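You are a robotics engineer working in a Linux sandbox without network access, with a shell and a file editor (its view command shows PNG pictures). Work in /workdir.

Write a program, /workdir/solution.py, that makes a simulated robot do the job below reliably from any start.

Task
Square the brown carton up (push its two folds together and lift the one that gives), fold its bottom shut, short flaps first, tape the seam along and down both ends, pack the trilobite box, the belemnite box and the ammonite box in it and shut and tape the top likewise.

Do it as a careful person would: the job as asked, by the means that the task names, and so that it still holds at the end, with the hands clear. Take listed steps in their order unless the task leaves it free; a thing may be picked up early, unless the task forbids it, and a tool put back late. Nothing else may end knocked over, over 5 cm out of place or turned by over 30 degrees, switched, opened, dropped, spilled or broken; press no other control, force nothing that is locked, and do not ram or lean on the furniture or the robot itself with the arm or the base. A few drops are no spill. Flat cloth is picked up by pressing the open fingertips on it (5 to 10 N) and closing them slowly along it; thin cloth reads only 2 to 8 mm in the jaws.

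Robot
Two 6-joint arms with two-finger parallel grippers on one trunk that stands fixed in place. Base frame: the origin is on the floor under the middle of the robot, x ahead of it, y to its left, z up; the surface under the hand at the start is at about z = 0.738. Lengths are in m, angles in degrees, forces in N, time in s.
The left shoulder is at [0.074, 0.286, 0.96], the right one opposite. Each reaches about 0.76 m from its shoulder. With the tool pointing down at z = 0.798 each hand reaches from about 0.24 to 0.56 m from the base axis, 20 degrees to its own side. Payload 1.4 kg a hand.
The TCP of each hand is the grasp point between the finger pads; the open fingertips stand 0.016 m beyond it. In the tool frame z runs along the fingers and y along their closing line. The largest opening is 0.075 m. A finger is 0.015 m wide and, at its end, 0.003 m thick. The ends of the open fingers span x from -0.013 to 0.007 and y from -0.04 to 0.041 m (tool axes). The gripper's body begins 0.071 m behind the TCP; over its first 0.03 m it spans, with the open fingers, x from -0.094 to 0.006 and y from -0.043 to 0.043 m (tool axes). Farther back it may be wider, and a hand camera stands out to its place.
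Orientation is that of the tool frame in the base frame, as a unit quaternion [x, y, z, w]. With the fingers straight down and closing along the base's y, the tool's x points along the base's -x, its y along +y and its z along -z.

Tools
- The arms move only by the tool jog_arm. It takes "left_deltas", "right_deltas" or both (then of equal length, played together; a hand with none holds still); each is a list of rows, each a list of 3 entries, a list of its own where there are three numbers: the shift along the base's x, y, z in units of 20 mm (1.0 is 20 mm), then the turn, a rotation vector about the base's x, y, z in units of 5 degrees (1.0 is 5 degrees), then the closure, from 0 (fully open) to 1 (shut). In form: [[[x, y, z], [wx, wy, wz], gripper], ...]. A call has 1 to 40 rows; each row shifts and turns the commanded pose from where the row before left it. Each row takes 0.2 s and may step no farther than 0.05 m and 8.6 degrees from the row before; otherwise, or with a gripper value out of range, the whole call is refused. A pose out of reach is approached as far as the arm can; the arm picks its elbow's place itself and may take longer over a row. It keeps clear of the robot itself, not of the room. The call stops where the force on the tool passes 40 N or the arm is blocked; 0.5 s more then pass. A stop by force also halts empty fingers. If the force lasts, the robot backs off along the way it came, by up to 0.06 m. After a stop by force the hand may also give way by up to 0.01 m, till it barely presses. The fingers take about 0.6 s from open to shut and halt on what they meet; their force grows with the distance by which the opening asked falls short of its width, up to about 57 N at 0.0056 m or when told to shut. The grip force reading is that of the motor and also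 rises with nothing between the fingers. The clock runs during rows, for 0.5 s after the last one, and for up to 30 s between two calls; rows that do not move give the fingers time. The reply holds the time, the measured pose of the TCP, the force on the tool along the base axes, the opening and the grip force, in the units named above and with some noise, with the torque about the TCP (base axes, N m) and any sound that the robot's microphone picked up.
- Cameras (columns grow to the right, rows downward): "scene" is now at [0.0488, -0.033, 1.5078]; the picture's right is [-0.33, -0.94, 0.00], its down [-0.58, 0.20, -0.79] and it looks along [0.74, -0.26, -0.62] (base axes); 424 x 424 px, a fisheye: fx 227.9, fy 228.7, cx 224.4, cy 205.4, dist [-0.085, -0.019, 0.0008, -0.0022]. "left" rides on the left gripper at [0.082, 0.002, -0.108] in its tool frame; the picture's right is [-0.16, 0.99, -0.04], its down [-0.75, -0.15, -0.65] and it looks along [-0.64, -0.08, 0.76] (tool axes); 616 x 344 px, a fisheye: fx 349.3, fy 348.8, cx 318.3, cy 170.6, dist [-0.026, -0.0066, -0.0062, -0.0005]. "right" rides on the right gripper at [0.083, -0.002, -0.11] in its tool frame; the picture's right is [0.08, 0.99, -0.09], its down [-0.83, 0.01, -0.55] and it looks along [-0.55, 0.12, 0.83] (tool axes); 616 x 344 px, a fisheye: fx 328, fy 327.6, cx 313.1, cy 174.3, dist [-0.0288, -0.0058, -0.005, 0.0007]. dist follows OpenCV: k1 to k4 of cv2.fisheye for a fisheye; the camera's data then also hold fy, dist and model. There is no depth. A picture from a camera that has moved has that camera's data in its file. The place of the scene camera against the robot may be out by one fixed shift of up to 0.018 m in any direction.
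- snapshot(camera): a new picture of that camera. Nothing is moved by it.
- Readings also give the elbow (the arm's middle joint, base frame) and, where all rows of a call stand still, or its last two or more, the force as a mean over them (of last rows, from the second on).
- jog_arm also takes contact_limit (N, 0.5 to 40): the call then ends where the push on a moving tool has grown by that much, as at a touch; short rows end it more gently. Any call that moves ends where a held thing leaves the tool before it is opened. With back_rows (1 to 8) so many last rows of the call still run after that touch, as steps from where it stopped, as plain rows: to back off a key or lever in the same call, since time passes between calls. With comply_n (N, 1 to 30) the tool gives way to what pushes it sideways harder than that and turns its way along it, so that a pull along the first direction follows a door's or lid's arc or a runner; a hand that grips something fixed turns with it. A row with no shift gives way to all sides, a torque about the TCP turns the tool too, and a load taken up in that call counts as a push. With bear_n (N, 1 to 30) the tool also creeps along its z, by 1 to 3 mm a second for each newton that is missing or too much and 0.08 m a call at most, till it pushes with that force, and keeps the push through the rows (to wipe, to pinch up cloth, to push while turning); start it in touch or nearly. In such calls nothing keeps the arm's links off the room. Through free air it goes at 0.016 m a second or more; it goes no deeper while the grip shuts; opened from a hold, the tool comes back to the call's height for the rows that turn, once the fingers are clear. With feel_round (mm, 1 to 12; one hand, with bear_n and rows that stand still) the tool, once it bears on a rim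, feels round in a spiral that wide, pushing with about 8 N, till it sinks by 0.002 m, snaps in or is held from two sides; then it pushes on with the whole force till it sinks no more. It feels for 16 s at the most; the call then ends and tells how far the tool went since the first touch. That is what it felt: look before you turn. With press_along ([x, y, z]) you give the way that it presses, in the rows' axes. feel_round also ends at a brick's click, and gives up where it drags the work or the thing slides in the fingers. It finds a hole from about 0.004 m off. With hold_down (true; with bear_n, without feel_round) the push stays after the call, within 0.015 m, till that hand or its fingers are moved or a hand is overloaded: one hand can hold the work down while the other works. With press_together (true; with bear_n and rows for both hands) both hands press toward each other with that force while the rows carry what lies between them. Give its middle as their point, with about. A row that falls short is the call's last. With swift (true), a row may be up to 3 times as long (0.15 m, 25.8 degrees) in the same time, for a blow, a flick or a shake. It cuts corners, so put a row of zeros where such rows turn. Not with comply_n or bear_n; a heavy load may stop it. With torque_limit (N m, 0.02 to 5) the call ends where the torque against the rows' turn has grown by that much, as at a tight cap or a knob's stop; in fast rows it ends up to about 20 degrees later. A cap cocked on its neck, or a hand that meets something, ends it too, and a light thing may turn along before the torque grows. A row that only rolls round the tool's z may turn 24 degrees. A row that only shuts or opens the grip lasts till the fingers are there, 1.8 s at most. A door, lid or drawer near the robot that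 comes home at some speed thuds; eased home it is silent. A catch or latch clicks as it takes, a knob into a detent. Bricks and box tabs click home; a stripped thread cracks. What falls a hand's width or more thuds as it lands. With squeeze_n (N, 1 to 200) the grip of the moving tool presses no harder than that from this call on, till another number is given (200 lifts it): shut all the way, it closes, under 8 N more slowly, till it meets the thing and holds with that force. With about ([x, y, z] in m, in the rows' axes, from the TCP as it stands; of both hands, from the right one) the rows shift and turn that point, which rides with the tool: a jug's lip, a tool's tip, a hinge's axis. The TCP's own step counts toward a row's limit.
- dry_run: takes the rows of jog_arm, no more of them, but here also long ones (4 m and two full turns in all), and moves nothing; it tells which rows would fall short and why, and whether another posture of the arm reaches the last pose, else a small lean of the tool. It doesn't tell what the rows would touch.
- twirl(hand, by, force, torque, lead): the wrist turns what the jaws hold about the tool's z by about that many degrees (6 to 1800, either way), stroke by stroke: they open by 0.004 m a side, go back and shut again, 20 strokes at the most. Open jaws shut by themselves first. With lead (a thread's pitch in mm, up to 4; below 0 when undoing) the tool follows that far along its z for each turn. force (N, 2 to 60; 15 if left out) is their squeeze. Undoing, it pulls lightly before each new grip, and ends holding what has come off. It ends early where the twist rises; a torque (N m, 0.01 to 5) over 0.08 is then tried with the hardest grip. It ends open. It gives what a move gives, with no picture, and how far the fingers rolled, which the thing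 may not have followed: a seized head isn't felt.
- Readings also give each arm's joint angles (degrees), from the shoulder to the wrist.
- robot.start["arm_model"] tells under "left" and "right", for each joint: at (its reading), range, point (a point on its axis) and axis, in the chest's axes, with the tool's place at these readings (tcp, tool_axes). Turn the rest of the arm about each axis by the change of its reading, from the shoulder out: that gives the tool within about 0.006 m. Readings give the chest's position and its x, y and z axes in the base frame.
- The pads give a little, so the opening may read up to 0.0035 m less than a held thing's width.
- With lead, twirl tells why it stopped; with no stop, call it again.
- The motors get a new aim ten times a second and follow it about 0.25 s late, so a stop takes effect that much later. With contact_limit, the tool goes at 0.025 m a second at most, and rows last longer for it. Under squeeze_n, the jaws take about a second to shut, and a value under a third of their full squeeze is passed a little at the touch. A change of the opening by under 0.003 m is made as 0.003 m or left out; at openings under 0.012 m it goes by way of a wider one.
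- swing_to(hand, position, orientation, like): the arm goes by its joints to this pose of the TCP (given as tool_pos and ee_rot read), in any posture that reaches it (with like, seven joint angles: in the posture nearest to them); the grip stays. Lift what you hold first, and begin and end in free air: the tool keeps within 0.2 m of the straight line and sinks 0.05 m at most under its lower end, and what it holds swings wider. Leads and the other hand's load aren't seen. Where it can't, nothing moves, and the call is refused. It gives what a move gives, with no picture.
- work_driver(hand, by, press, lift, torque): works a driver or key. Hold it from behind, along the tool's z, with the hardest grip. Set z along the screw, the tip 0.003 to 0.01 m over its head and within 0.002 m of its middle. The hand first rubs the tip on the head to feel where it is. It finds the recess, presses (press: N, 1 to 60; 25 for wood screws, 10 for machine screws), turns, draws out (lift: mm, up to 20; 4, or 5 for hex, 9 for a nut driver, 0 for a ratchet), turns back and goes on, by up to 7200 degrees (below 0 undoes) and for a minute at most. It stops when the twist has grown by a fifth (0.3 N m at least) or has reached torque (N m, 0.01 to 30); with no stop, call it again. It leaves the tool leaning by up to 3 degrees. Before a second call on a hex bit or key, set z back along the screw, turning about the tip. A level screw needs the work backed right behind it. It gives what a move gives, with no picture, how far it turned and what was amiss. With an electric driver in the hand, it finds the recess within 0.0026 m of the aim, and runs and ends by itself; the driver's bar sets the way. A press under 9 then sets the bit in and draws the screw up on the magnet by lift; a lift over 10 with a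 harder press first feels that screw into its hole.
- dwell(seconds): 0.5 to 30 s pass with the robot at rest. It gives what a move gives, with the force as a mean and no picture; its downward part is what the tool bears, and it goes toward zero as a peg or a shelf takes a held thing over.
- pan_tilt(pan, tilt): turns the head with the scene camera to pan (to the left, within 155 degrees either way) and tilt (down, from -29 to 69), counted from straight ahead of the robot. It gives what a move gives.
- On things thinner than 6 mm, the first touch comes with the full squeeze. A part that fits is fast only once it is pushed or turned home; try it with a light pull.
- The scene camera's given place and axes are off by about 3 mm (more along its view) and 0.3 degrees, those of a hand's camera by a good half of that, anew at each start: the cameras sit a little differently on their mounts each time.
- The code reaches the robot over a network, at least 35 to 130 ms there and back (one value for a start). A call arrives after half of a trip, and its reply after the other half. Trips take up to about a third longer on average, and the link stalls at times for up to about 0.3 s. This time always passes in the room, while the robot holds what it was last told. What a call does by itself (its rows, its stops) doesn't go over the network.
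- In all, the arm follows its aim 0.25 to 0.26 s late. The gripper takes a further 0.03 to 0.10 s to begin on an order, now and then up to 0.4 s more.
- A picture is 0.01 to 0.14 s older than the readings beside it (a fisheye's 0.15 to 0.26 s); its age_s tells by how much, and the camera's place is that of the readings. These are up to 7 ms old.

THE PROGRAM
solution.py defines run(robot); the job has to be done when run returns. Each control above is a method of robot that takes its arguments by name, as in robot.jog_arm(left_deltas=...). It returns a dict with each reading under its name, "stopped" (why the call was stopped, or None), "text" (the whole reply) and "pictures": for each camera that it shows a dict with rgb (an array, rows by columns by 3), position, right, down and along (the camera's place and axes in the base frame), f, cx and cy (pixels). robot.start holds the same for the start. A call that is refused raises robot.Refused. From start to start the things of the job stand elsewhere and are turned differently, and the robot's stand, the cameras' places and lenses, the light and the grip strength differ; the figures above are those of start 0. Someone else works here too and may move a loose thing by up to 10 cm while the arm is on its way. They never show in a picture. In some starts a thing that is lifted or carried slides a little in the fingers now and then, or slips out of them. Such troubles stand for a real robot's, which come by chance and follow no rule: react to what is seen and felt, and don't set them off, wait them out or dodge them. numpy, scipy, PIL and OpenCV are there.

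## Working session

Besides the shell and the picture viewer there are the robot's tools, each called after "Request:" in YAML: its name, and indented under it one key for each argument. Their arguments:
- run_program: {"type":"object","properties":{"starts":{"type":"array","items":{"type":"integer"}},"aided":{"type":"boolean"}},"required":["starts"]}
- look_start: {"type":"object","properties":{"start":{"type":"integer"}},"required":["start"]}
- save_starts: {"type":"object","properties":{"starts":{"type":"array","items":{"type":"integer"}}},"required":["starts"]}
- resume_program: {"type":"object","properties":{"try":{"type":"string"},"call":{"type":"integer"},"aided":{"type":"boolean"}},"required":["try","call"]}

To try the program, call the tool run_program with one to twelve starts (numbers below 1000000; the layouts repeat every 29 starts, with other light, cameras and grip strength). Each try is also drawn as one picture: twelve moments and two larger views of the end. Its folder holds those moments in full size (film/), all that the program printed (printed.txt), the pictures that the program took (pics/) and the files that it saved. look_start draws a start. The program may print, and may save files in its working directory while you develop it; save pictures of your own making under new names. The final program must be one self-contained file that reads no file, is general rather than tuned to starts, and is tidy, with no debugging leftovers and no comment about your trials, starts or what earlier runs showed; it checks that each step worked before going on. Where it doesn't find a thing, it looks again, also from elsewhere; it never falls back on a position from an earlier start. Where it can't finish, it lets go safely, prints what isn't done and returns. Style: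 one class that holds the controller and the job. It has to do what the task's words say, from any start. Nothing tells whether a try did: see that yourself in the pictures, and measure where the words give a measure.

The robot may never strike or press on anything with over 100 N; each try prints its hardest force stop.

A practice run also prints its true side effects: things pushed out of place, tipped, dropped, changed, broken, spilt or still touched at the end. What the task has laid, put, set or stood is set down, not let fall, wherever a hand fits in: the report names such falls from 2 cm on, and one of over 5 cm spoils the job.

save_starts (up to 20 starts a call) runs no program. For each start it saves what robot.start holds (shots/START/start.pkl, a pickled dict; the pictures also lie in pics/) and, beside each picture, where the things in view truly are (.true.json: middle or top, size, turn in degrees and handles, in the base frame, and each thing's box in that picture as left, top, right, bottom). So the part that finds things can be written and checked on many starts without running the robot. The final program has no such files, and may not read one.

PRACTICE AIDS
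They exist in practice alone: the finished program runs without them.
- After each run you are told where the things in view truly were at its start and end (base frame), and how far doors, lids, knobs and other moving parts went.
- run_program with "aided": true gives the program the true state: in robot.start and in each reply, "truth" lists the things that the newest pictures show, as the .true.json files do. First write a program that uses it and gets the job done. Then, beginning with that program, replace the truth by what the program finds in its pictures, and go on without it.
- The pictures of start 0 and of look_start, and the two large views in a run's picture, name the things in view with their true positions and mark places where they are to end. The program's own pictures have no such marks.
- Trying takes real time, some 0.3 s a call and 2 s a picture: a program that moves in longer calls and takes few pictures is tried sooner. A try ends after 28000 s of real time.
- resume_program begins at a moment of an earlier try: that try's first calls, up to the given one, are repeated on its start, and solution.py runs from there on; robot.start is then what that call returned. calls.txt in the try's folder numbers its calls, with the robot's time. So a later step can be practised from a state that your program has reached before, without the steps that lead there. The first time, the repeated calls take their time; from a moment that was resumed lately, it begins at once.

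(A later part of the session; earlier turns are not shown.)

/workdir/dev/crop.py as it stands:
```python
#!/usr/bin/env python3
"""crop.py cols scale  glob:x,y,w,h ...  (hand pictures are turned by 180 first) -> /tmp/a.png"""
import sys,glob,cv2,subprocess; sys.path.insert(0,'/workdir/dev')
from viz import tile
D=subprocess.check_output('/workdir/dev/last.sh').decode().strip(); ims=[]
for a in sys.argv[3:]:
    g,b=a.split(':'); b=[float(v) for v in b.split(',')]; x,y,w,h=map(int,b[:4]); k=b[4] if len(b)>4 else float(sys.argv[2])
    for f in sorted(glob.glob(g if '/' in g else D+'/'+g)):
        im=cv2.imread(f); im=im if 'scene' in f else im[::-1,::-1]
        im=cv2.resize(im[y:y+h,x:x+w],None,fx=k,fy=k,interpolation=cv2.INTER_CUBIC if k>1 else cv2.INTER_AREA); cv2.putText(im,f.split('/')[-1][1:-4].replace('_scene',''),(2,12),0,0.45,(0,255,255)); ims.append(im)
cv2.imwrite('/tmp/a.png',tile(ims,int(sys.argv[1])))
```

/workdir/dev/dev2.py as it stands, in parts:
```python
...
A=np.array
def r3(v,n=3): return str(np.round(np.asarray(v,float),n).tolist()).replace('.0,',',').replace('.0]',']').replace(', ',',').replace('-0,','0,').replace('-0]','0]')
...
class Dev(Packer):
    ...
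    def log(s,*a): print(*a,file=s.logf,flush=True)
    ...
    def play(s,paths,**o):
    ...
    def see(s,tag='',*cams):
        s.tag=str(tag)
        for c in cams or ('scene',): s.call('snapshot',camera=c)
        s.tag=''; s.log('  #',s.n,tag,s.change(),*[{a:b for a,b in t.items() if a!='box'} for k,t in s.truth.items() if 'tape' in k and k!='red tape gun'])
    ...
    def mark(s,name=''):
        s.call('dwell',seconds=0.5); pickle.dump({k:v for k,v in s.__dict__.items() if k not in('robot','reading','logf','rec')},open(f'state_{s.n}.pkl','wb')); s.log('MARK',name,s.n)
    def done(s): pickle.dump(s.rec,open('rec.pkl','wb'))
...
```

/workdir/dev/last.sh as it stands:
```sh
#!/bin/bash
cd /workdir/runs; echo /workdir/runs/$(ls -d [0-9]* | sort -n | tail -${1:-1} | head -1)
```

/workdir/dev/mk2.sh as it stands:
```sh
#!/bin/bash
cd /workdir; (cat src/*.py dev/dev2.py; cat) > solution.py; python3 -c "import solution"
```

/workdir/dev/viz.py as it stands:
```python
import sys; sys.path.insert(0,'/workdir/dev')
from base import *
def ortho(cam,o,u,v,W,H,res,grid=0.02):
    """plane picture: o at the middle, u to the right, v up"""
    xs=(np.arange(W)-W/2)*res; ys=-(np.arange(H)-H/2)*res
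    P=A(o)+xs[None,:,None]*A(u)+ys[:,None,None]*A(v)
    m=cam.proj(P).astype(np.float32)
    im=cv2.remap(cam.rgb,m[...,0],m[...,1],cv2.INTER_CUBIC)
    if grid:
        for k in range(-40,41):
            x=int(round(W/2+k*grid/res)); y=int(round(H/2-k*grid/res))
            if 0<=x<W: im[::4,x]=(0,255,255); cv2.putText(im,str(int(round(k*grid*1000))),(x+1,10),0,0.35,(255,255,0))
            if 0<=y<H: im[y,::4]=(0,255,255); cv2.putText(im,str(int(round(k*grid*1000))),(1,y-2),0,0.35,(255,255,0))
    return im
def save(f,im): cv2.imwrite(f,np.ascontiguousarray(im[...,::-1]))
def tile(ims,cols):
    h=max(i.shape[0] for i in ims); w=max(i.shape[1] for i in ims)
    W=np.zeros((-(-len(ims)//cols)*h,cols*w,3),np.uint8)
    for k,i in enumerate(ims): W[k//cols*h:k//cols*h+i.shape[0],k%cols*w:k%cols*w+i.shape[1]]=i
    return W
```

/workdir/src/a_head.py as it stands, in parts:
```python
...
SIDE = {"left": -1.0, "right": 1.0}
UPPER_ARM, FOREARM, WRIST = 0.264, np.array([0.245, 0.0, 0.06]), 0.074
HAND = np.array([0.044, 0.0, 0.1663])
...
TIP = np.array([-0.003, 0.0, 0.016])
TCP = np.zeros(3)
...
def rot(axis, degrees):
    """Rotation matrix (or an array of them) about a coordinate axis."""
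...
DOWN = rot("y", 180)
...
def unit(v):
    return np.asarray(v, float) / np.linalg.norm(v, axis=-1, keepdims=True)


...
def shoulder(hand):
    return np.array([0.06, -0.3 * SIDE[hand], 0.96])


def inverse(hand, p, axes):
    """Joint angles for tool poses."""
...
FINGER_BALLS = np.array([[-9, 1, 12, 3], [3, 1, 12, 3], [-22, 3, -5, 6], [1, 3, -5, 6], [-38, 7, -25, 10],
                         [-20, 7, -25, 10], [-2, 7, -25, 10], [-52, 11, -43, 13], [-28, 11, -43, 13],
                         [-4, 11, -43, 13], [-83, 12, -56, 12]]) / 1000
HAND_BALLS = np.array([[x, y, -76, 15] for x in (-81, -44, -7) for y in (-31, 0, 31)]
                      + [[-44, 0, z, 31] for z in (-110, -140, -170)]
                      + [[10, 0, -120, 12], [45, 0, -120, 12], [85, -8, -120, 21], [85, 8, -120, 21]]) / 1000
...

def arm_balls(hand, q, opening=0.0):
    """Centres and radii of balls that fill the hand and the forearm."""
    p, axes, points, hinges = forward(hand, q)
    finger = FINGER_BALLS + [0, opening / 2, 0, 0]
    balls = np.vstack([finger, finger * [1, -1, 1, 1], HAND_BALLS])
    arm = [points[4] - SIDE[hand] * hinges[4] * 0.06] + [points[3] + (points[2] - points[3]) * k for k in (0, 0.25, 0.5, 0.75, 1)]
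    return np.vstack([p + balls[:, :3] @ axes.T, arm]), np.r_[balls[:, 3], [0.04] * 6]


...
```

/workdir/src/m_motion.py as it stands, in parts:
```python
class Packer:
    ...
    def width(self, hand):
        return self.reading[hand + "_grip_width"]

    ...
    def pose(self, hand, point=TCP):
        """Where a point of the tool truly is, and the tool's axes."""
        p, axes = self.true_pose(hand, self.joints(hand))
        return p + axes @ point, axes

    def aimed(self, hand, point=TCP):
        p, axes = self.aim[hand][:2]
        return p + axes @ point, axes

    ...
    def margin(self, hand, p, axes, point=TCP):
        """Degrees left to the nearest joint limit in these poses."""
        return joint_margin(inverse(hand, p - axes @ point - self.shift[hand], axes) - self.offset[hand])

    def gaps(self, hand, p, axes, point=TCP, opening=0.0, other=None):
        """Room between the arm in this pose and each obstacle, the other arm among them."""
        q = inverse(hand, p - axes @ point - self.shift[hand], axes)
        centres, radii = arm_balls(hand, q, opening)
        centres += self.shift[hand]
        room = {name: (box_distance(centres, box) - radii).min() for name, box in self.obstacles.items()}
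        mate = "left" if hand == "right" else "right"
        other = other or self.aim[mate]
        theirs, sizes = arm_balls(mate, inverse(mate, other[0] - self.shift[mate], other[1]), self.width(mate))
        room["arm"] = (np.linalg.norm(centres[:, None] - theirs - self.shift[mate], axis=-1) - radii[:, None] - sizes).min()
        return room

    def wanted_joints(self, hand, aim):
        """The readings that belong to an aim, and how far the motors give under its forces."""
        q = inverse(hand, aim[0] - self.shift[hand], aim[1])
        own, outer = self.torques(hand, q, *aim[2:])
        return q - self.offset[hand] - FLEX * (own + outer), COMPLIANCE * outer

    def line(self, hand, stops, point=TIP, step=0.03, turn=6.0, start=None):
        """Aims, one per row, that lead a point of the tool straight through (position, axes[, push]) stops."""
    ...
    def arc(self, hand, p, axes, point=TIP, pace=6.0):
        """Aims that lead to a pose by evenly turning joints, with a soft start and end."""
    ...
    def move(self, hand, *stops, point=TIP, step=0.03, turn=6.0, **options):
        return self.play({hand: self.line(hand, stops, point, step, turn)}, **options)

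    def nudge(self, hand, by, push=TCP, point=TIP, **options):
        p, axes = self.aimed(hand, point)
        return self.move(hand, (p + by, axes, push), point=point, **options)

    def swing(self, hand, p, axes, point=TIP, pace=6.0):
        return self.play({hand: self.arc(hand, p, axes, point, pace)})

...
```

Request:
resume_program:
  try: "031_start17"
  call: 62
  aided: true

```text
start 17: the program ran to its end; ended at 75 s after 13 calls; force stops 0; side effects: none; picture: runs/032_start17/film.png
truly, at the start (base frame, m): brown carton middle [0.4, -0.171, 0.749], turned -100.0 degrees; trilobite box middle [0.297, 0.035, 0.773], turned 91.0 degrees; brown carton inside top [0.361, -0.163, 0.821], turned -100.0 degrees; belemnite box middle [0.461, 0.043, 0.773], turned -99.0 degrees; ammonite box middle [0.377, 0.035, 0.773], turned 169.0 degrees; brown carton front bottom flap middle [0.32, -0.156, 0.749], turned to 0.0 degrees (shut 90.0, open 0.0); brown carton left bottom flap middle [0.329, -0.127, 0.755], turned to 0.0 degrees (shut 90.0, open 0.0); brown carton back bottom flap middle [0.295, -0.294, 0.758], turned to 0.0 degrees (shut 90.0, open 0.0); brown carton left wall middle [0.405, -0.141, 0.755], turned to 2.0 degrees (shut 90.0, open 0.0); brown carton back wall middle [0.375, -0.308, 0.758], turned to 178.0 degrees (shut 90.0, open 0.0); brown carton front top flap middle [0.48, -0.185, 0.749], turned to 0.0 degrees (shut 90.0, open 0.0); brown carton left top flap middle [0.481, -0.155, 0.755], turned to 0.0 degrees (shut 90.0, open 0.0); brown carton back top flap middle [0.455, -0.323, 0.758], turned to 0.0 degrees (shut 90.0, open 0.0); loan board middle [0.377, 0.035, 0.753], turned 90.0 degrees; carton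 leaflet middle [0.721, -0.25, 0.88], turned -82.0 degrees; red tape gun middle [0.407, -0.552, 0.776], turned -6.0 degrees
truly, at the end (base frame, m): brown carton middle [0.428, -0.193, 0.864], turned -92.0 degrees; trilobite box middle [0.297, 0.035, 0.773], turned 91.0 degrees; brown carton inside top [0.499, -0.194, 0.903], turned -92.0 degrees; belemnite box middle [0.461, 0.043, 0.773], turned -99.0 degrees; ammonite box middle [0.377, 0.035, 0.773], turned 169.0 degrees; brown carton right bottom flap middle [0.496, -0.299, 0.941], turned to 1.4 degrees (shut 90.0, open 0.0); brown carton left wall middle [0.502, -0.096, 0.864], turned to 87.0 degrees (shut 90.0, open 0.0); brown carton right wall middle [0.497, -0.3, 0.864], turned to 87.0 degrees (shut 90.0, open 0.0); brown carton left bottom flap middle [0.502, -0.096, 0.941], turned to 0.2 degrees (shut 90.0, open 0.0); brown carton right top flap middle [0.496, -0.3, 0.786], turned to 0.0 degrees (shut 90.0, open 0.0); brown carton front bottom flap middle [0.428, -0.193, 0.945], turned to 0.0 degrees (shut 90.0, open 0.0); loan board middle [0.377, 0.035, 0.753], turned 90.0 degrees; brown carton front top flap middle [0.428, -0.193, 0.783], turned to 1.2 degrees (shut 90.0, open 0.0); brown carton back bottom flap middle [0.571, -0.204, 0.945], turned to 0.0 degrees (shut 90.0, open 0.0); brown carton back wall middle [0.571, -0.204, 0.864], turned to 93.0 degrees (shut 90.0, open 0.0); brown carton back top flap middle [0.57, -0.204, 0.783], turned to 1.0 degrees (shut 90.0, open 0.0)
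truly, parts that move: brown carton front bottom flap turns from 90 (shut) to 0 (open) degrees: 0 at the start, 0 to 0 on the way, 0 at the end; brown carton left bottom flap turns from 90 (shut) to 0 (open) degrees: 0 at the start, 0 to 0.2 on the way, 0.2 at the end; brown carton back bottom flap turns from 90 (shut) to 0 (open) degrees: 0 at the start, 0 to 0 on the way, 0 at the end; brown carton left wall turns from 90 (shut) to 0 (open) degrees: 2 at the start, 2 to 135 on the way, 87 at the end; brown carton back wall turns from 90 (shut) to 0 (open) degrees: 178 at the start, 45 to 178 on the way, 93 at the end; brown carton front top flap turns from 90 (shut) to 0 (open) degrees: 0 at the start, 0 to 1.5 on the way, 1.2 at the end; brown carton left top flap turns from 90 (shut) to 0 (open) degrees: 0 at the start, 0 to 0 on the way, 0 at the end; brown carton back top flap turns from 90 (shut) to 0 (open) degrees: 0 at the start, 0 to 1 on the way, 1 at the end
```

```bash
cd /workdir; dev/lg | sed 's/NEAR {[^}]*}//'; python3 dev/crop.py 5 1.0 'v*scene*:90,60,260,220'
```

```text
63 t62 l [393,-62,947] e[-3,-3,-4] F[5,-4,1] w0 | r [340,-304,950] e[-4,-1,-1] F[2,-1,1] w0 
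64 t64 l [388,-55,812] e[-7,6,-9] F[0,0,1] w0 | r [329,-298,815] e[-15,4,-6] F[1,0,2] w0 
65 t65 l [389,-83,825] e[-2,-3,4] F[-2,7,3] w0 | r [345,-281,825] e[-3,2,4] F[1,-7,0] w0  C=[403,-181,750,-102,0]
  # 66 grip  C=[403,-181,750,-102,1]
67 t68 l [430,-81,918] e[-1,-1,-3] F[0,3,-3] w0 | r [389,-281,925] e[0,2,4] F[0,-4,-3] w0  C=[390,-172,844,-101,39]
  # 68 100  C=[389,-171,844,-101,39]
69 t70 l [455,-98,927] e[5,-1,5] F[-7,6,-1] w0 | r [454,-302,922] e[4,2,0] F[-5,-1,-1] w0  C=[396,-195,874,-90,73] lw=89 rbf=2
  # 70 pitch  C=[392,-194,875,-91,74]
71 t72 l [451,-95,908] e[1,1,10] F[4,0,1] w0 | r [449,-300,902] e[-1,3,4] F[0,-3,2] w0  C=[388,-193,861,-91,77] lw=88 ftf=2
  # 72 down 
73 t74 l [453,-63,891] e[3,4,-7] F[6,-3,0] w0 | r [449,-334,898] e[-1,-1,0] F[-4,3,-2] w0  C=[428,-193,864,-92,90] lw=87 ftf=1 btf=1 rbf=1
  # 74 free 
MARK  75
```

View /tmp/a.png

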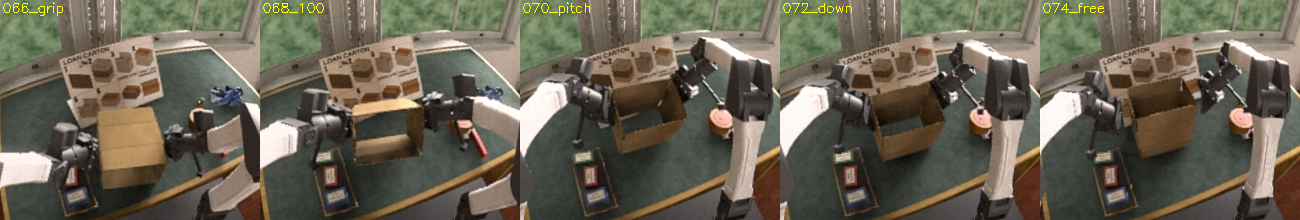

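```bash
cd /workdir
python3 - <<'EOF'
import re
s=open('/workdir/src/a_head.py').read()
i=s.index('def arm_balls')
s=s[:i]+'''def arm_balls(hand, p, axes, opening=0.0):
    """Centres and radii of balls that fill the hand and the forearm in these poses; the fingertips come first."""
    q = inverse(hand, p, axes)
    finger = FINGER_BALLS + [0, opening / 2, 0, 0]
    balls = np.vstack([np.stack([finger, finger * [1, -1, 1, 1]], 1).reshape(-1, 4), HAND_BALLS])
    plane = rot("z", SIDE[hand] * q[..., 0])
    link = plane @ rot("y", q[..., 1:4].sum(-1) - 90)
    knuckle = p - axes @ HAND
    wrist = knuckle - WRIST * link[..., 0]
    elbow = shoulder(hand) + 0.02 * plane[..., 0] + (plane @ rot("y", q[..., 1]))[..., 2] * UPPER_ARM
    arm = np.stack([knuckle + 0.06 * link[..., 2]] + [wrist + (elbow - wrist) * k for k in (0, 0.25, 0.5, 0.75, 1)], -2)
    return (np.concatenate([p[..., None, :] + balls[:, :3] @ np.swapaxes(axes, -1, -2), arm], -2),
            np.r_[balls[:, 3], [0.04] * 6])


def box_distance(points, box):
    centre, axes, half = box
    d = np.abs((points - centre) @ axes) - half
    return np.linalg.norm(np.maximum(d, 0), axis=-1) + np.minimum(d.max(-1), 0)


# A spread of the tool's orientations, from straight down to level.
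STANCES = np.array([rot("z", way) @ rot("y", lean) @ rot("z", roll - way) @ DOWN for lean in range(0, 91, 8)
                    for way in np.arange(0, 360, 360 / int(1 + 40 * np.sin(np.radians(lean))))
                    for roll in range(0, 360, 15)])


'''
open('/workdir/src/a_head.py','w').write(s)
s=open('/workdir/src/m_motion.py').read()
i=s.index('    def gaps'); j=s.index('    def wanted_joints')
s=s[:i]+'''    def balls(self, hand, p, axes, opening=0.0):
        centres, radii = arm_balls(hand, p - self.shift[hand], axes, opening)
        return centres + self.shift[hand], radii

    def gaps(self, hand, p, axes, point=TCP, opening=0.0, other=None, work=()):
        """Room between the arm in these poses and each obstacle, the other arm, and the work that the fingertips may touch."""
        centres, radii = self.balls(hand, p - axes @ point, axes, opening)
        room = {name: (box_distance(centres, box) - radii).min(-1) for name, box in self.obstacles.items()}
        for i, box in enumerate(work):
            room[i] = (box_distance(centres[..., 8:, :], box) - radii[8:]).min(-1)
        mate = MATE[hand]
        if other is not False:
            theirs, sizes = self.balls(mate, *(other or self.aim[mate])[:2], self.width(mate))
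            apart = (centres ** 2).sum(-1)[..., None] - 2 * centres @ theirs.T + (theirs ** 2).sum(-1)
            room["arm"] = (np.sqrt(np.abs(apart)) - radii[:, None] - sizes).min((-1, -2))
        return room

    def ease(self, hand, p, axes, point=TIP, **more):
        """How comfortable poses are: below 0 they can't be taken, at 1 there is room to spare."""
        ease = np.minimum(self.margin(hand, p, axes, point) / 15, 1)
        able = ease > -0.5
        if able.any():
            p = np.broadcast_to(p, axes.shape[:-1])
            room = np.min(list(self.gaps(hand, p[able], axes[able], point, **more).values()), 0)
            ease[able] = np.minimum(ease[able], room / 0.025)
        ease[~able] -= 5
        return ease

'''+s[j:]
open('/workdir/src/m_motion.py','w').write(s)
s=open('/workdir/src/a_head.py').read()
s=s.replace('UPPER_ARM, FOREARM','MATE = {"left": "right", "right": "left"}\nUPPER_ARM, FOREARM',1)
open('/workdir/src/a_head.py','w').write(s)
EOF
cat >> dev/dev2.py <<'EOF'
    def top(d,end='bottom'):
        T=d.truth; C=T['brown carton']; K=rot('z',C['yaw']+90); c=A(C['centre'])+.0718*K[:,0]
        if 'brown carton back wall' in T: c=(A(C['centre'])+T['brown carton back wall']['centre'])/2
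        return c+.0455*Z,K
def flap_point(c,K,n,ang,rad,out=0.0):
    """n outward normal in carton axes (x short axis, y long axis)"""
    N=K@A(n,float); H=c+N*(.07 if n[0] else .1)-Z*(0 if n[0] else .0035); a=np.radians(ang)
    e=np.cos(a)*Z-np.sin(a)*N; o=np.cos(a)*N+np.sin(a)*Z
    return H+rad*e+out*o,np.stack([np.cross(e,o),e,o],1)
def panels(c,K,angs):
    B=[]
    for n,ang in zip((Y,-Y,-X,X),angs):
        half=.1 if n[0] else .07
        B.append((*flap_point(c,K,n,ang,.035,.002),A([half-.004,.035,.002]))); B.append((*flap_point(c,K,n,0,-.08,.002),A([half,.08,.002])))
    return B
EOF
dev/mk2.sh <<'EOF'
def run(robot):
    d=Dev(robot,'032',75); l,r='left','right'; d.strict=False
    c,K=d.top(); N={l:Y,r:-Y}; best={}
    for h in SIDE:
        d.obstacles['mid']=(c+K@(-N[h]*.1)+.1*Z,K,A([.3,.09,.3]))
        e=np.min([d.ease(h,flap_point(c,K,N[h],a,.05,.004)[0],STANCES,other=False,work=panels(c,K,(a,a,0,0))) for a in (0,45,90,115)],0)
        i=np.argmax(e-.2*STANCES[:,2,2]); best[h]=STANCES[i]; d.log('!',h,e[i],r3(best[h][:,2],2),r3(best[h][:,0],2))
    del d.obstacles['mid']
    d.play({h:d.arc(h,flap_point(c,K,N[h],0,.06,.04)[0],best[h]) for h in SIDE})
    def fold(angs): d.play({h:d.line(h,[(flap_point(c,K,N[h],a,.05,.004)[0],best[h]) for a in angs],step=.01) for h in SIDE})
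    for top in (45,90,120):
        fold(range(0,top+1,15)); d.see(top,'scene',r); fold(range(top,-1,-15)); d.see('rel')
    d.mark(); d.done()
EOF
time python3 dev/fake.py 032 75
```

```text
! left 0.13595190837685336 [0.37,-0.53,-0.77] [-0.92,-0.11,-0.37]
! right 0.41641259009942727 [0.22,0.48,-0.85] [-0.44,-0.73,-0.53]
real	0m1.318s
user	0m1.310s
sys	0m0.172s
```

Request:
resume_program:
  try: "032_start17"
  call: 75
  aided: true

```text
start 17: the program ran to its end; ended at 99 s after 17 calls; force stops 0; side effects: loan right bottom is still touched; picture: runs/033_start17/film.png
truly, at the start (base frame, m): brown carton middle [0.4, -0.171, 0.749], turned -100.0 degrees; trilobite box middle [0.297, 0.035, 0.773], turned 91.0 degrees; brown carton inside top [0.361, -0.163, 0.821], turned -100.0 degrees; belemnite box middle [0.461, 0.043, 0.773], turned -99.0 degrees; ammonite box middle [0.377, 0.035, 0.773], turned 169.0 degrees; brown carton front bottom flap middle [0.32, -0.156, 0.749], turned to 0.0 degrees (shut 90.0, open 0.0); brown carton left bottom flap middle [0.329, -0.127, 0.755], turned to 0.0 degrees (shut 90.0, open 0.0); brown carton back bottom flap middle [0.295, -0.294, 0.758], turned to 0.0 degrees (shut 90.0, open 0.0); brown carton left wall middle [0.405, -0.141, 0.755], turned to 2.0 degrees (shut 90.0, open 0.0); brown carton back wall middle [0.375, -0.308, 0.758], turned to 178.0 degrees (shut 90.0, open 0.0); brown carton front top flap middle [0.48, -0.185, 0.749], turned to 0.0 degrees (shut 90.0, open 0.0); brown carton left top flap middle [0.481, -0.155, 0.755], turned to 0.0 degrees (shut 90.0, open 0.0); brown carton back top flap middle [0.455, -0.323, 0.758], turned to 0.0 degrees (shut 90.0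, open 0.0); loan board middle [0.377, 0.035, 0.753], turned 90.0 degrees; carton leaflet middle [0.721, -0.25, 0.88], turned -82.0 degrees; red tape gun middle [0.407, -0.552, 0.776], turned -6.0 degrees
truly, at the end (base frame, m): brown carton middle [0.418, -0.242, 0.871], turned -40.0 degrees; trilobite box middle [0.297, 0.035, 0.773], turned 91.0 degrees; brown carton inside top [0.464, -0.184, 0.907], turned -40.0 degrees; belemnite box middle [0.461, 0.043, 0.773], turned -99.0 degrees; ammonite box middle [0.377, 0.035, 0.773], turned 169.0 degrees; brown carton right bottom flap middle [0.562, -0.277, 0.951], turned to 1.6 degrees (shut 90.0, open 0.0); brown carton front bottom flap middle [0.417, -0.237, 0.952], turned to -1.3 degrees (shut 90.0, open 0.0); brown carton left bottom flap middle [0.408, -0.148, 0.942], turned to 1.4 degrees (shut 90.0, open 0.0); brown carton back bottom flap middle [0.553, -0.188, 0.949], turned to -0.4 degrees (shut 90.0, open 0.0); brown carton right wall middle [0.563, -0.283, 0.873], turned to 58.7 degrees (shut 90.0, open 0.0); brown carton left wall middle [0.408, -0.152, 0.865], turned to 58.7 degrees (shut 90.0, open 0.0); brown carton back wall middle [0.553, -0.193, 0.868], turned to 121.3 degrees (shut 90.0, open 0.0); brown carton right top flap middle [0.563, -0.288, 0.796], turned to -0.1 degrees (shut 90.0, open 0.0); brown carton left top flap middle [0.408, -0.157, 0.788], turned to 1.3 degrees (shut 90.0, open 0.0); brown carton front top flap middle [0.418, -0.247, 0.79], turned to -0.6 degrees (shut 90.0, open 0.0); brown carton back top flap middle [0.553, -0.198, 0.787], turned to -0.1 degrees (shut 90.0, open 0.0)
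truly, parts that move: brown carton front bottom flap turns from 90 (shut) to 0 (open) degrees: 0 at the start, -1.8 to 0 on the way, -1.3 at the end; brown carton left bottom flap turns from 90 (shut) to 0 (open) degrees: 0 at the start, 0 to 13.4 on the way, 1.4 at the end; brown carton back bottom flap turns from 90 (shut) to 0 (open) degrees: 0 at the start, -2.4 to 0 on the way, -0.4 at the end; brown carton left wall turns from 90 (shut) to 0 (open) degrees: 2 at the start, 2 to 89.1 on the way, 58.7 at the end; brown carton back wall turns from 90 (shut) to 0 (open) degrees: 178 at the start, 90.9 to 178 on the way, 121.3 at the end; brown carton front top flap turns from 90 (shut) to 0 (open) degrees: 0 at the start, -0.6 to 0.8 on the way, -0.6 at the end; brown carton left top flap turns from 90 (shut) to 0 (open) degrees: 0 at the start, 0 to 1.3 on the way, 1.3 at the end; brown carton back top flap turns from 90 (shut) to 0 (open) degrees: 0 at the start, -0.1 to 3.1 on the way, -0.1 at the end
```

```bash
cd /workdir; dev/lg | sed 's/NEAR {[^}]*}//'; python3 dev/crop.py 6 1.4 'v*scene*:140,90,150,150'
```

```text
! left 0.13595190837685336 [0.37,-0.53,-0.77] [-0.92,-0.11,-0.37]
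! right 0.41641259009942727 [0.22,0.48,-0.85] [-0.44,-0.73,-0.53]
76 t78 l [505,-55,960] e[0,3,-6] F[0,-1,-2] w0 | r [494,-340,966] e[-1,-1,0] F[0,0,-2] w0 
77 t81 l [510,-109,952] e[8,22,8] F[-5,8,1] w0 | r [497,-291,942] e[0,-25,-2] F[5,-7,2] w0  lbf=13 lw=86 btf=3 rbf=13
  # 79 45  C=[437,-190,864,-92,90]
80 t83 l [504,-92,949] e[1,3,-7] F[7,-4,2] w0 | r [494,-304,955] e[-1,-1,-1] F[-4,2,-2] w0  C=[428,-189,864,-89,90] lbf=2 lw=83 btf=1 rbf=1
  # 81 rel 
82 t86 l [504,-140,914] e[3,8,4] F[4,-2,2] w0 | r [504,-259,917] e[6,-10,7] F[0,-3,4] w0  C=[444,-163,864,-57,90] fbf=-2 bbf=-2 lw=28 ftf=0 btf=0 rbf=4
  # 84 90 
85 t90 l [505,-92,948] e[1,3,-8] F[8,-5,1] w0 | r [496,-305,955] e[0,-3,-1] F[-6,2,-3] w0  C=[429,-230,873,-50,94] fbf=-1 bbf=-1 lw=55 rbf=2
  # 86 rel  C=[429,-231,872,-50,94]
87 t94 l [511,-145,906] e[9,-1,22] F[5,-3,5] w0 | r [500,-255,893] e[2,-2,8] F[-1,-1,5] w0  C=[425,-162,864,-46,90] lbf=3 bbf=-2 lw=27 ftf=-1 rbf=4
  # 89 120 
90 t98 l [506,-92,948] e[3,2,-8] F[7,-5,2] w0 | r [495,-304,955] e[-1,-1,-1] F[-5,2,-1] w0  C=[418,-242,871,-40,93] lbf=1 bbf=0 lw=59 rbf=2
  # 91 rel 
MARK  92
```

View /tmp/a.png

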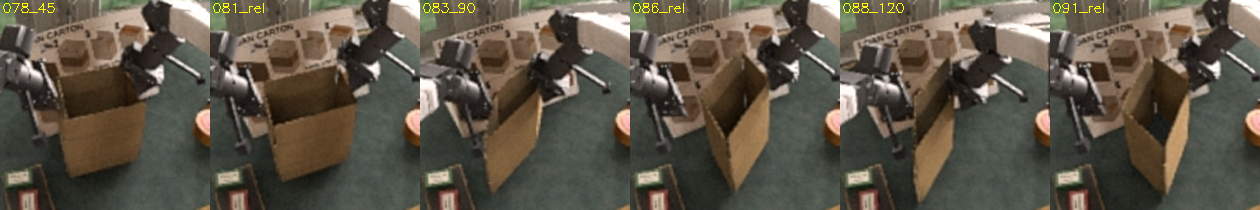

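```bash
cd /workdir
dev/mk2.sh <<'EOF'
def run(robot):
    d=Dev(robot,'032',75); l,r='left','right'; d.strict=False
    c,K=d.top(); N={l:Y,r:-Y}; best={}; PT={}
    for h in SIDE:
        d.obstacles['mid']=(c+K@(-N[h]*.1)+.1*Z,K,A([.3,.09,.3])); opts=[]
        for flip in (1,-1):
            leans=np.arange(15 if flip>0 else 42,70,3.)
            S=K@rot('x',SIDE[h]*leans)@rot('z',-90*SIDE[h]*flip)@DOWN; pt=A([.005 if flip>0 else -.011,0,.016])
            e=np.min([d.ease(h,flap_point(c,K,N[h],a,.05,.004)[0],S,pt,opening=.05,other=False,work=panels(c,K,(a,a,0,0))[4:]) for a in (0,45,90,115)],0)
            i=np.argmax(e-.003*leans); opts.append((e[i],leans[i],flip,S[i],pt)); d.log('!',h,opts[-1][:3],r3(S[i][:,0],2))
        best[h],PT[h]=max(opts,key=lambda o:o[0])[3:]
    del d.obstacles['mid']; d.closure={l:.33,r:.33}
    d.play({h:d.line(h,[(d.aimed(h,TIP)[0]+K@N[h]*.04,d.aimed(h)[1])]) for h in SIDE})
    d.play({h:d.line(h,[(flap_point(c,K,N[h],0,.055,.06)[0],best[h]),(flap_point(c,K,N[h],0,.055,.02)[0],best[h])],PT[h]) for h in SIDE})
    def fold(angs,F): d.play({h:d.line(h,[(flap_point(c,K,N[h],a,.055,.004)[0],best[h],-F*flap_point(c,K,N[h],a,0)[1][:,2]) for a in angs],PT[h],step=.01) for h in SIDE})
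    fold([0],1)
    for a in range(15,121,15):
        fold([a-10,a-5,a],4)
        if a in (45,120): d.see(a,'scene',r)
        if d.truth['brown carton left wall']['now']<75: break
    fold([a-20,a-40,a-60],0); d.see('rel','scene',r)
    d.mark(); d.done()
EOF
time python3 dev/fake.py 032 75
```

```text
! left (np.float64(-5.786205102426475), np.float64(42.0), 1) [-0.03,-0.74,0.67]
! left (np.float64(0.8399999999999987), np.float64(60.0), -1) [0.02,0.5,-0.87]
! right (np.float64(0.15442173021291314), np.float64(18.0), 1) [0.03,0.95,0.31]
! right (np.float64(-0.35131505943233304), np.float64(42.0), -1) [-0.03,-0.74,-0.67]
77 t74 l [506,-83,955] w50 q[27,51,50,45,37,-47] | r [497,-313,967] w50 q[-16,40,56,85,71,75] MARGIN-6
real	0m0.676s
user	0m0.790s
sys	0m0.047s
```

Request:
resume_program:
  try: "032_start17"
  call: 75
  aided: true

```text
start 17: the program ran to its end; ended at 90 s after 12 calls; force stops 0; side effects: loan right bottom is still touched; loan front bottom is still touched; picture: runs/034_start17/film.png
truly, at the start (base frame, m): brown carton middle [0.4, -0.171, 0.749], turned -100.0 degrees; trilobite box middle [0.297, 0.035, 0.773], turned 91.0 degrees; brown carton inside top [0.361, -0.163, 0.821], turned -100.0 degrees; belemnite box middle [0.461, 0.043, 0.773], turned -99.0 degrees; ammonite box middle [0.377, 0.035, 0.773], turned 169.0 degrees; brown carton front bottom flap middle [0.32, -0.156, 0.749], turned to 0.0 degrees (shut 90.0, open 0.0); brown carton left bottom flap middle [0.329, -0.127, 0.755], turned to 0.0 degrees (shut 90.0, open 0.0); brown carton back bottom flap middle [0.295, -0.294, 0.758], turned to 0.0 degrees (shut 90.0, open 0.0); brown carton left wall middle [0.405, -0.141, 0.755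], turned to 2.0 degrees (shut 90.0, open 0.0); brown carton back wall middle [0.375, -0.308, 0.758], turned to 178.0 degrees (shut 90.0, open 0.0); brown carton front top flap middle [0.48, -0.185, 0.749], turned to 0.0 degrees (shut 90.0, open 0.0); brown carton left top flap middle [0.481, -0.155, 0.755], turned to 0.0 degrees (shut 90.0, open 0.0); brown carton back top flap middle [0.455, -0.323, 0.758], turned to 0.0 degrees (shut 90.0, open 0.0); loan board middle [0.377, 0.035, 0.753], turned 90.0 degrees; carton leaflet middle [0.721, -0.25, 0.88], turned -82.0 degrees; red tape gun middle [0.407, -0.552, 0.776], turned -6.0 degrees
truly, at the end (base frame, m): brown carton middle [0.409, -0.25, 0.87], turned -54.0 degrees; trilobite box middle [0.297, 0.035, 0.773], turned 91.0 degrees; brown carton inside top [0.466, -0.205, 0.908], turned -54.0 degrees; belemnite box middle [0.461, 0.043, 0.773], turned -99.0 degrees; ammonite box middle [0.377, 0.035, 0.773], turned 169.0 degrees; brown carton right bottom flap middle [0.533, -0.301, 0.954], turned to 7.3 degrees (shut 90.0, open 0.0); brown carton right wall middle [0.536, -0.31, 0.877], turned to 71.3 degrees (shut 90.0, open 0.0); brown carton front bottom flap middle [0.406, -0.245, 0.951], turned to -2.4 degrees (shut 90.0, open 0.0); brown carton left bottom flap middle [0.416, -0.141, 0.941], turned to 1.3 degrees (shut 90.0, open 0.0); brown carton back bottom flap middle [0.544, -0.2, 0.951], turned to -1.5 degrees (shut 90.0, open 0.0); brown carton left wall middle [0.418, -0.146, 0.863], turned to 71.3 degrees (shut 90.0, open 0.0); brown carton back wall middle [0.545, -0.206, 0.87], turned to 108.7 degrees (shut 90.0, open 0.0); brown carton right top flap middle [0.538, -0.316, 0.8], turned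 to 0.0 degrees (shut 90.0, open 0.0); brown carton left top flap middle [0.42, -0.152, 0.786], turned to 1.3 degrees (shut 90.0, open 0.0); brown carton front top flap middle [0.411, -0.255, 0.789], turned to 0.9 degrees (shut 90.0, open 0.0); brown carton back top flap middle [0.547, -0.212, 0.789], turned to 0.7 degrees (shut 90.0, open 0.0)
truly, parts that move: brown carton front bottom flap turns from 90 (shut) to 0 (open) degrees: 0 at the start, -2.4 to 0 on the way, -2.4 at the end; brown carton left bottom flap turns from 90 (shut) to 0 (open) degrees: 0 at the start, 0 to 14.9 on the way, 1.3 at the end; brown carton back bottom flap turns from 90 (shut) to 0 (open) degrees: 0 at the start, -4.9 to 0 on the way, -1.5 at the end; brown carton left wall turns from 90 (shut) to 0 (open) degrees: 2 at the start, 2 to 87 on the way, 71.3 at the end; brown carton back wall turns from 90 (shut) to 0 (open) degrees: 178 at the start, 93 to 178 on the way, 108.7 at the end; brown carton front top flap turns from 90 (shut) to 0 (open) degrees: 0 at the start, 0 to 1.2 on the way, 0.9 at the end; brown carton left top flap turns from 90 (shut) to 0 (open) degrees: 0 at the start, 0 to 1.3 on the way, 1.3 at the end; brown carton back top flap turns from 90 (shut) to 0 (open) degrees: 0 at the start, 0 to 0.7 on the way, 0.7 at the end
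```

```bash
cd /workdir; dev/lg | sed 's/NEAR {[^}]*}//' | grep -v '^!'; python3 dev/crop.py 6 1.4 'v*scene*:140,90,150,150' 'v*right*:100,0,420,344,.6'
```

```text
76 t76 l [455,-23,894] e[4,3,-4] F[6,-4,1] w50 | r [449,-377,897] e[1,-4,-1] F[-5,3,-1] w50 
77 t82 l [499,-81,961] e[-5,-3,0] F[-7,2,-2] w50 | r [494,-315,959] e[-1,3,-2] F[7,-2,2] w50 MARGIN-6 
78 t82 l [500,-99,964] e[-3,-4,3] F[-7,4,-1] w50 | r [495,-298,960] e[-1,4,-1] F[6,-2,3] w50  C=[429,-190,864,-91,90] lbf=2 rbf=2
79 t84 l [502,-109,959] e[-1,0,-1] F[-8,8,-1] w50 | r [496,-286,957] e[0,2,-3] F[6,-6,1] w50  C=[428,-192,864,-90,90] lbf=12 rbf=12
80 t85 l [504,-111,945] e[2,12,-10] F[-8,10,1] w50 | r [497,-281,950] e[0,-7,-6] F[4,-7,3] w50  C=[427,-195,864,-89,90] lbf=15 rbf=22
81 t86 l [486,-134,922] e[-15,1,-25] F[-9,4,-2] w50 | r [495,-261,939] e[-2,1,-9] F[5,-3,1] w50  C=[394,-198,864,-43,90] fbf=-1 lbf=1 bbf=-5 lw=45 rbf=9
  # 83 45  C=[395,-198,864,-43,90]
84 t88 l [506,-76,951] e[3,5,-7] F[8,-3,1] w50 | r [495,-321,956] e[-1,-4,-2] F[-5,3,-2] w50  C=[409,-250,870,-54,91] fbf=-2 bbf=-1 lw=71 rbf=7
  # 86 rel 
MARK  87
```

View /tmp/a.png

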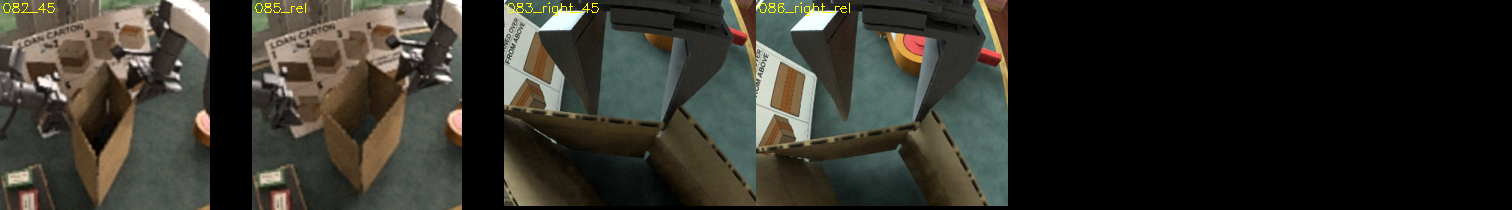

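```bash
cd /workdir
dev/mk2.sh <<'EOF'
def run(robot):
    d=Dev(robot,'025',12); l,r='left','right'; d.strict=False
    T=0.747
    C=d.truth['brown carton']; Rc=rot('z',C['yaw']+90); s=-Rc[:,1]; f=Rc[:,0]
    d.nudge(r,.03*Z)
    for name,lean,k,v,z in (('card0',0,.07,0,.013),('card35',35,.07,0,.013),('felt',0,.10,.15,0)):
        C=d.truth['brown carton']; P=A(C['centre'])+k*s+v*f; P[2]=T+z; R=Rc@rot('x',lean)@DOWN
        d.log('!',name)
        d.move(r,(P+.02*Z,R)); d.move(r,(P,R,-15*Z),step=.005)
        d.move(r,(P+.035*s,R,-15*Z),step=.005); d.see()
        d.move(r,(P-.035*s,R,-15*Z),step=.005); d.see()
        d.move(r,(d.pose(r,TIP)[0],R)); d.nudge(r,.03*Z)
    d.done()
EOF
```

```text
(no output)
```

Request:
resume_program:
  try: "025_start17"
  call: 12
  aided: true

```text
start 17: the program ran to its end; ended at 45 s after 25 calls; force stops 0; side effects: none; picture: runs/035_start17/film.png
truly, at the start (base frame, m): brown carton middle [0.4, -0.171, 0.749], turned -100.0 degrees; trilobite box middle [0.297, 0.035, 0.773], turned 91.0 degrees; brown carton inside top [0.361, -0.163, 0.821], turned -100.0 degrees; belemnite box middle [0.461, 0.043, 0.773], turned -99.0 degrees; ammonite box middle [0.377, 0.035, 0.773], turned 169.0 degrees; brown carton front bottom flap middle [0.32, -0.156, 0.749], turned to 0.0 degrees (shut 90.0, open 0.0); brown carton left bottom flap middle [0.329, -0.127, 0.755], turned to 0.0 degrees (shut 90.0, open 0.0); brown carton back bottom flap middle [0.295, -0.294, 0.758], turned to 0.0 degrees (shut 90.0, open 0.0); brown carton left wall middle [0.405, -0.141, 0.755], turned to 2.0 degrees (shut 90.0, open 0.0); brown carton back wall middle [0.375, -0.308, 0.758], turned to 178.0 degrees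 (shut 90.0, open 0.0); brown carton front top flap middle [0.48, -0.185, 0.749], turned to 0.0 degrees (shut 90.0, open 0.0); brown carton left top flap middle [0.481, -0.155, 0.755], turned to 0.0 degrees (shut 90.0, open 0.0); brown carton back top flap middle [0.455, -0.323, 0.758], turned to 0.0 degrees (shut 90.0, open 0.0); loan board middle [0.377, 0.035, 0.753], turned 90.0 degrees; carton leaflet middle [0.721, -0.25, 0.88], turned -82.0 degrees; red tape gun middle [0.407, -0.552, 0.776], turned -6.0 degrees
truly, at the end (base frame, m): brown carton middle [0.404, -0.159, 0.749], turned -101.0 degrees; trilobite box middle [0.297, 0.035, 0.773], turned 91.0 degrees; brown carton inside top [0.365, -0.152, 0.821], turned -101.0 degrees; belemnite box middle [0.461, 0.043, 0.773], turned -99.0 degrees; ammonite box middle [0.377, 0.035, 0.773], turned 169.0 degrees; brown carton back top flap middle [0.458, -0.312, 0.758], turned to 0.5 degrees (shut 90.0, open 0.0); brown carton front top flap middle [0.484, -0.175, 0.749], turned to 0.0 degrees (shut 90.0, open 0.0); brown carton back wall middle [0.378, -0.297, 0.758], turned to 178.0 degrees (shut 90.0, open 0.0); brown carton left top flap middle [0.486, -0.144, 0.755], turned to 0.0 degrees (shut 90.0, open 0.0); brown carton left wall middle [0.41, -0.13, 0.755], turned to 2.0 degrees (shut 90.0, open 0.0); carton leaflet middle [0.721, -0.25, 0.88], turned -82.0 degrees; brown carton back bottom flap middle [0.298, -0.282, 0.758], turned to 0.0 degrees (shut 90.0, open 0.0); brown carton front bottom flap middle [0.324, -0.144, 0.749], turned to 0.1 degrees (shut 90.0, open 0.0); brown carton left bottom flap middle [0.334, -0.116, 0.755], turned to 0.0 degrees (shut 90.0, open 0.0); red tape gun middle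 [0.407, -0.552, 0.776], turned -6.0 degrees; loan board middle [0.377, 0.035, 0.753], turned 90.0 degrees
truly, parts that move: brown carton front bottom flap turns from 90 (shut) to 0 (open) degrees: 0 at the start, 0 to 0.1 on the way, 0.1 at the end; brown carton left bottom flap turns from 90 (shut) to 0 (open) degrees: 0 at the start, 0 to 0 on the way, 0 at the end; brown carton back bottom flap turns from 90 (shut) to 0 (open) degrees: 0 at the start, 0 to 0 on the way, 0 at the end; brown carton left wall turns from 90 (shut) to 0 (open) degrees: 2 at the start, 2 to 2 on the way, 2 at the end; brown carton back wall turns from 90 (shut) to 0 (open) degrees: 178 at the start, 178 to 178 on the way, 178 at the end; brown carton front top flap turns from 90 (shut) to 0 (open) degrees: 0 at the start, 0 to 0 on the way, 0 at the end; brown carton left top flap turns from 90 (shut) to 0 (open) degrees: 0 at the start, 0 to 0 on the way, 0 at the end; brown carton back top flap turns from 90 (shut) to 0 (open) degrees: 0 at the start, 0 to 0.5 on the way, 0.5 at the end
```

```bash
cd /workdir; dev/lg '!|F\[[^]]*,[12][0-9]\]' | sed 's/NEAR {[^}]*}//'
```

```text
! card0
15 t14 r [381,-245,757] e[-7,-5,-3] F[-1,2,18] w0 
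16 t16 r [381,-247,759] e[0,27,-1] F[3,7,13] w0 
18 t20 r [380,-238,758] e[-14,-33,-2] F[-2,-6,17] w0 
! card35
23 t26 r [381,-247,757] e[-6,-7,-3] F[-1,-2,22] w0  C=[400,-170,749,-100,0]
24 t28 r [381,-263,758] e[-1,12,-2] F[0,6,14] w0  C=[399,-183,749,-101,0]
26 t31 r [385,-233,757] e[-9,-28,-3] F[-1,-7,22] w0  C=[404,-160,749,-101,0]
! felt
31 t37 r [528,-286,742] e[-6,-2,-5] F[-4,0,18] w0 
32 t39 r [529,-291,743] e[1,27,-4] F[4,5,15] w0 
34 t43 r [528,-281,742] e[-12,-32,-5] F[-5,-5,16] w0 
```

```bash
cd /workdir
cat >> dev/dev2.py <<'EOF'
FLANKS=[(A([-.777,0,.629]),A([-.025,0,.001])),(A([0,.94,.34]),A([-.01,.009,-.003])),(A([0,-.94,.34]),A([-.01,-.009,-.003]))]
def plan_fold(d,c,K,i,angs,hands=('right',),inward=25,tol=18):
    n=(Y,-Y,-X,X)[i]; N=K@n; want=-np.cos(np.radians(inward))*Z-np.sin(np.radians(inward))*N; best=None
    for h in hands:
        for k,(nk,ck) in enumerate(FLANKS):
            off=np.degrees(np.arccos(np.clip(STANCES@nk@want,-1,1))); along=unit(A([-.01,0,.016])-ck)
            ok=(off<tol)&(np.abs(STANCES@along@N)>.55); S=STANCES[ok]
            if not len(S): continue
            e=np.min([d.ease(h,flap_point(c,K,n,a,.07,.003)[0],S,ck,work=[b for j,b in enumerate(panels(c,K,angs)) if j!=2*i]) for a in (0,45,75)],0)
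            j=np.argmax(e-off[ok]/40)
            if best is None or e[j]-off[ok][j]/40>best[0]: best=(e[j]-off[ok][j]/40,h,k,S[j],e[j],off[ok][j])
    d.log('!',i,best[1:3],r3(best[4:],2),r3(best[3][:,2],2),r3(best[3][:,0],2)); return best[1:4]
EOF
dev/mk2.sh <<'EOF'
def run(robot):
    d=Dev(robot,'032',75); l,r='left','right'; d.strict=False
    d.play({h:d.line(h,[(d.aimed(h,TIP)[0]+[-.05,-SIDE[h]*(.15 if h==l else .02),.13],d.aimed(h)[1])]) for h in SIDE})
    angs=[0,0,0,0]
    for i in (0,1):
        c,K=d.top(); n=(Y,-Y,-X,X)[i]; N=K@n
        h,k,R=plan_fold(d,c,K,i,angs); ck=FLANKS[k][1]
        P=lambda a:flap_point(c,K,n,a,.07,.003)[0]
        d.swing(h,P(0)+.045*Z,R,ck); d.move(h,(P(0)+.008*Z+.003*N,R),point=ck,step=.01); d.see('pre',h)
        d.move(h,*[(P(a),R,-9*Z-1.5*N) for a in (8,15,22)],point=ck); d.see(22,h)
        d.move(h,*[(P(a),R,-.3/.07/np.sin(np.radians(a))*Z) for a in range(30,66,7)],point=ck); d.see(65,h)
        tip=A([-.012,0,.016]); H=flap_point(c,K,n,0,0)[0]; rad=np.linalg.norm((d.aimed(h,tip)[0]-H)@np.stack([N,Z],1)); d.log('!rad',rad)
        d.move(h,*[(flap_point(c,K,n,a,rad,.004)[0],R,-5.5*Z) for a in range(73,109,7)],point=tip); d.see(108,h)
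        d.move(h,(d.aimed(h,tip)[0]+.03*Z,R),(d.aimed(h,tip)[0]+.13*Z,R),point=tip,step=.02); d.see('rel'); angs[i]=90
    d.mark(); d.done()
EOF
time python3 dev/fake.py 032 75
```

```text
76 t74 l [399,85,1040] w0 q[16,22,68,74,54,-5] | r [462,-387,1025] w0 q[-24,29,56,85,54,-56] MARGIN-17
! 0 ('right', 0) [0.65,7.32] [0.08,0.52,-0.85] [-0.02,0.85,0.52]
77 t74 r [504,-94,1008] w0 q[13,34,61,70,60,107] MARGIN-16
!rad 0.05064779339222739
! 1 ('right', 1) [0.51,1.99] [0.37,-0.64,-0.67] [-0.92,-0.33,-0.19]
!rad 0.05198444476884688
real	0m0.710s
user	0m0.834s
sys	0m0.056s
```

```bash
cd /workdir; sed -i 's/\[-.05,-SIDE\[h\]\*(.15 if h==l else .02),.13\]/[-.1,-SIDE[h]*(.15 if h==l else .02),.12]/' solution.py; python3 dev/fake.py 032 75 | grep -v '^!'
```

```text
76 t74 l [345,87,1021] w0 q[19,10,88,66,55,-2] | r [391,-380,1014] w0 q[-28,17,76,85,54,-60] MARGIN-11
77 t74 r [508,-93,1015] w0 q[13,34,60,70,60,107] MARGIN-11
```

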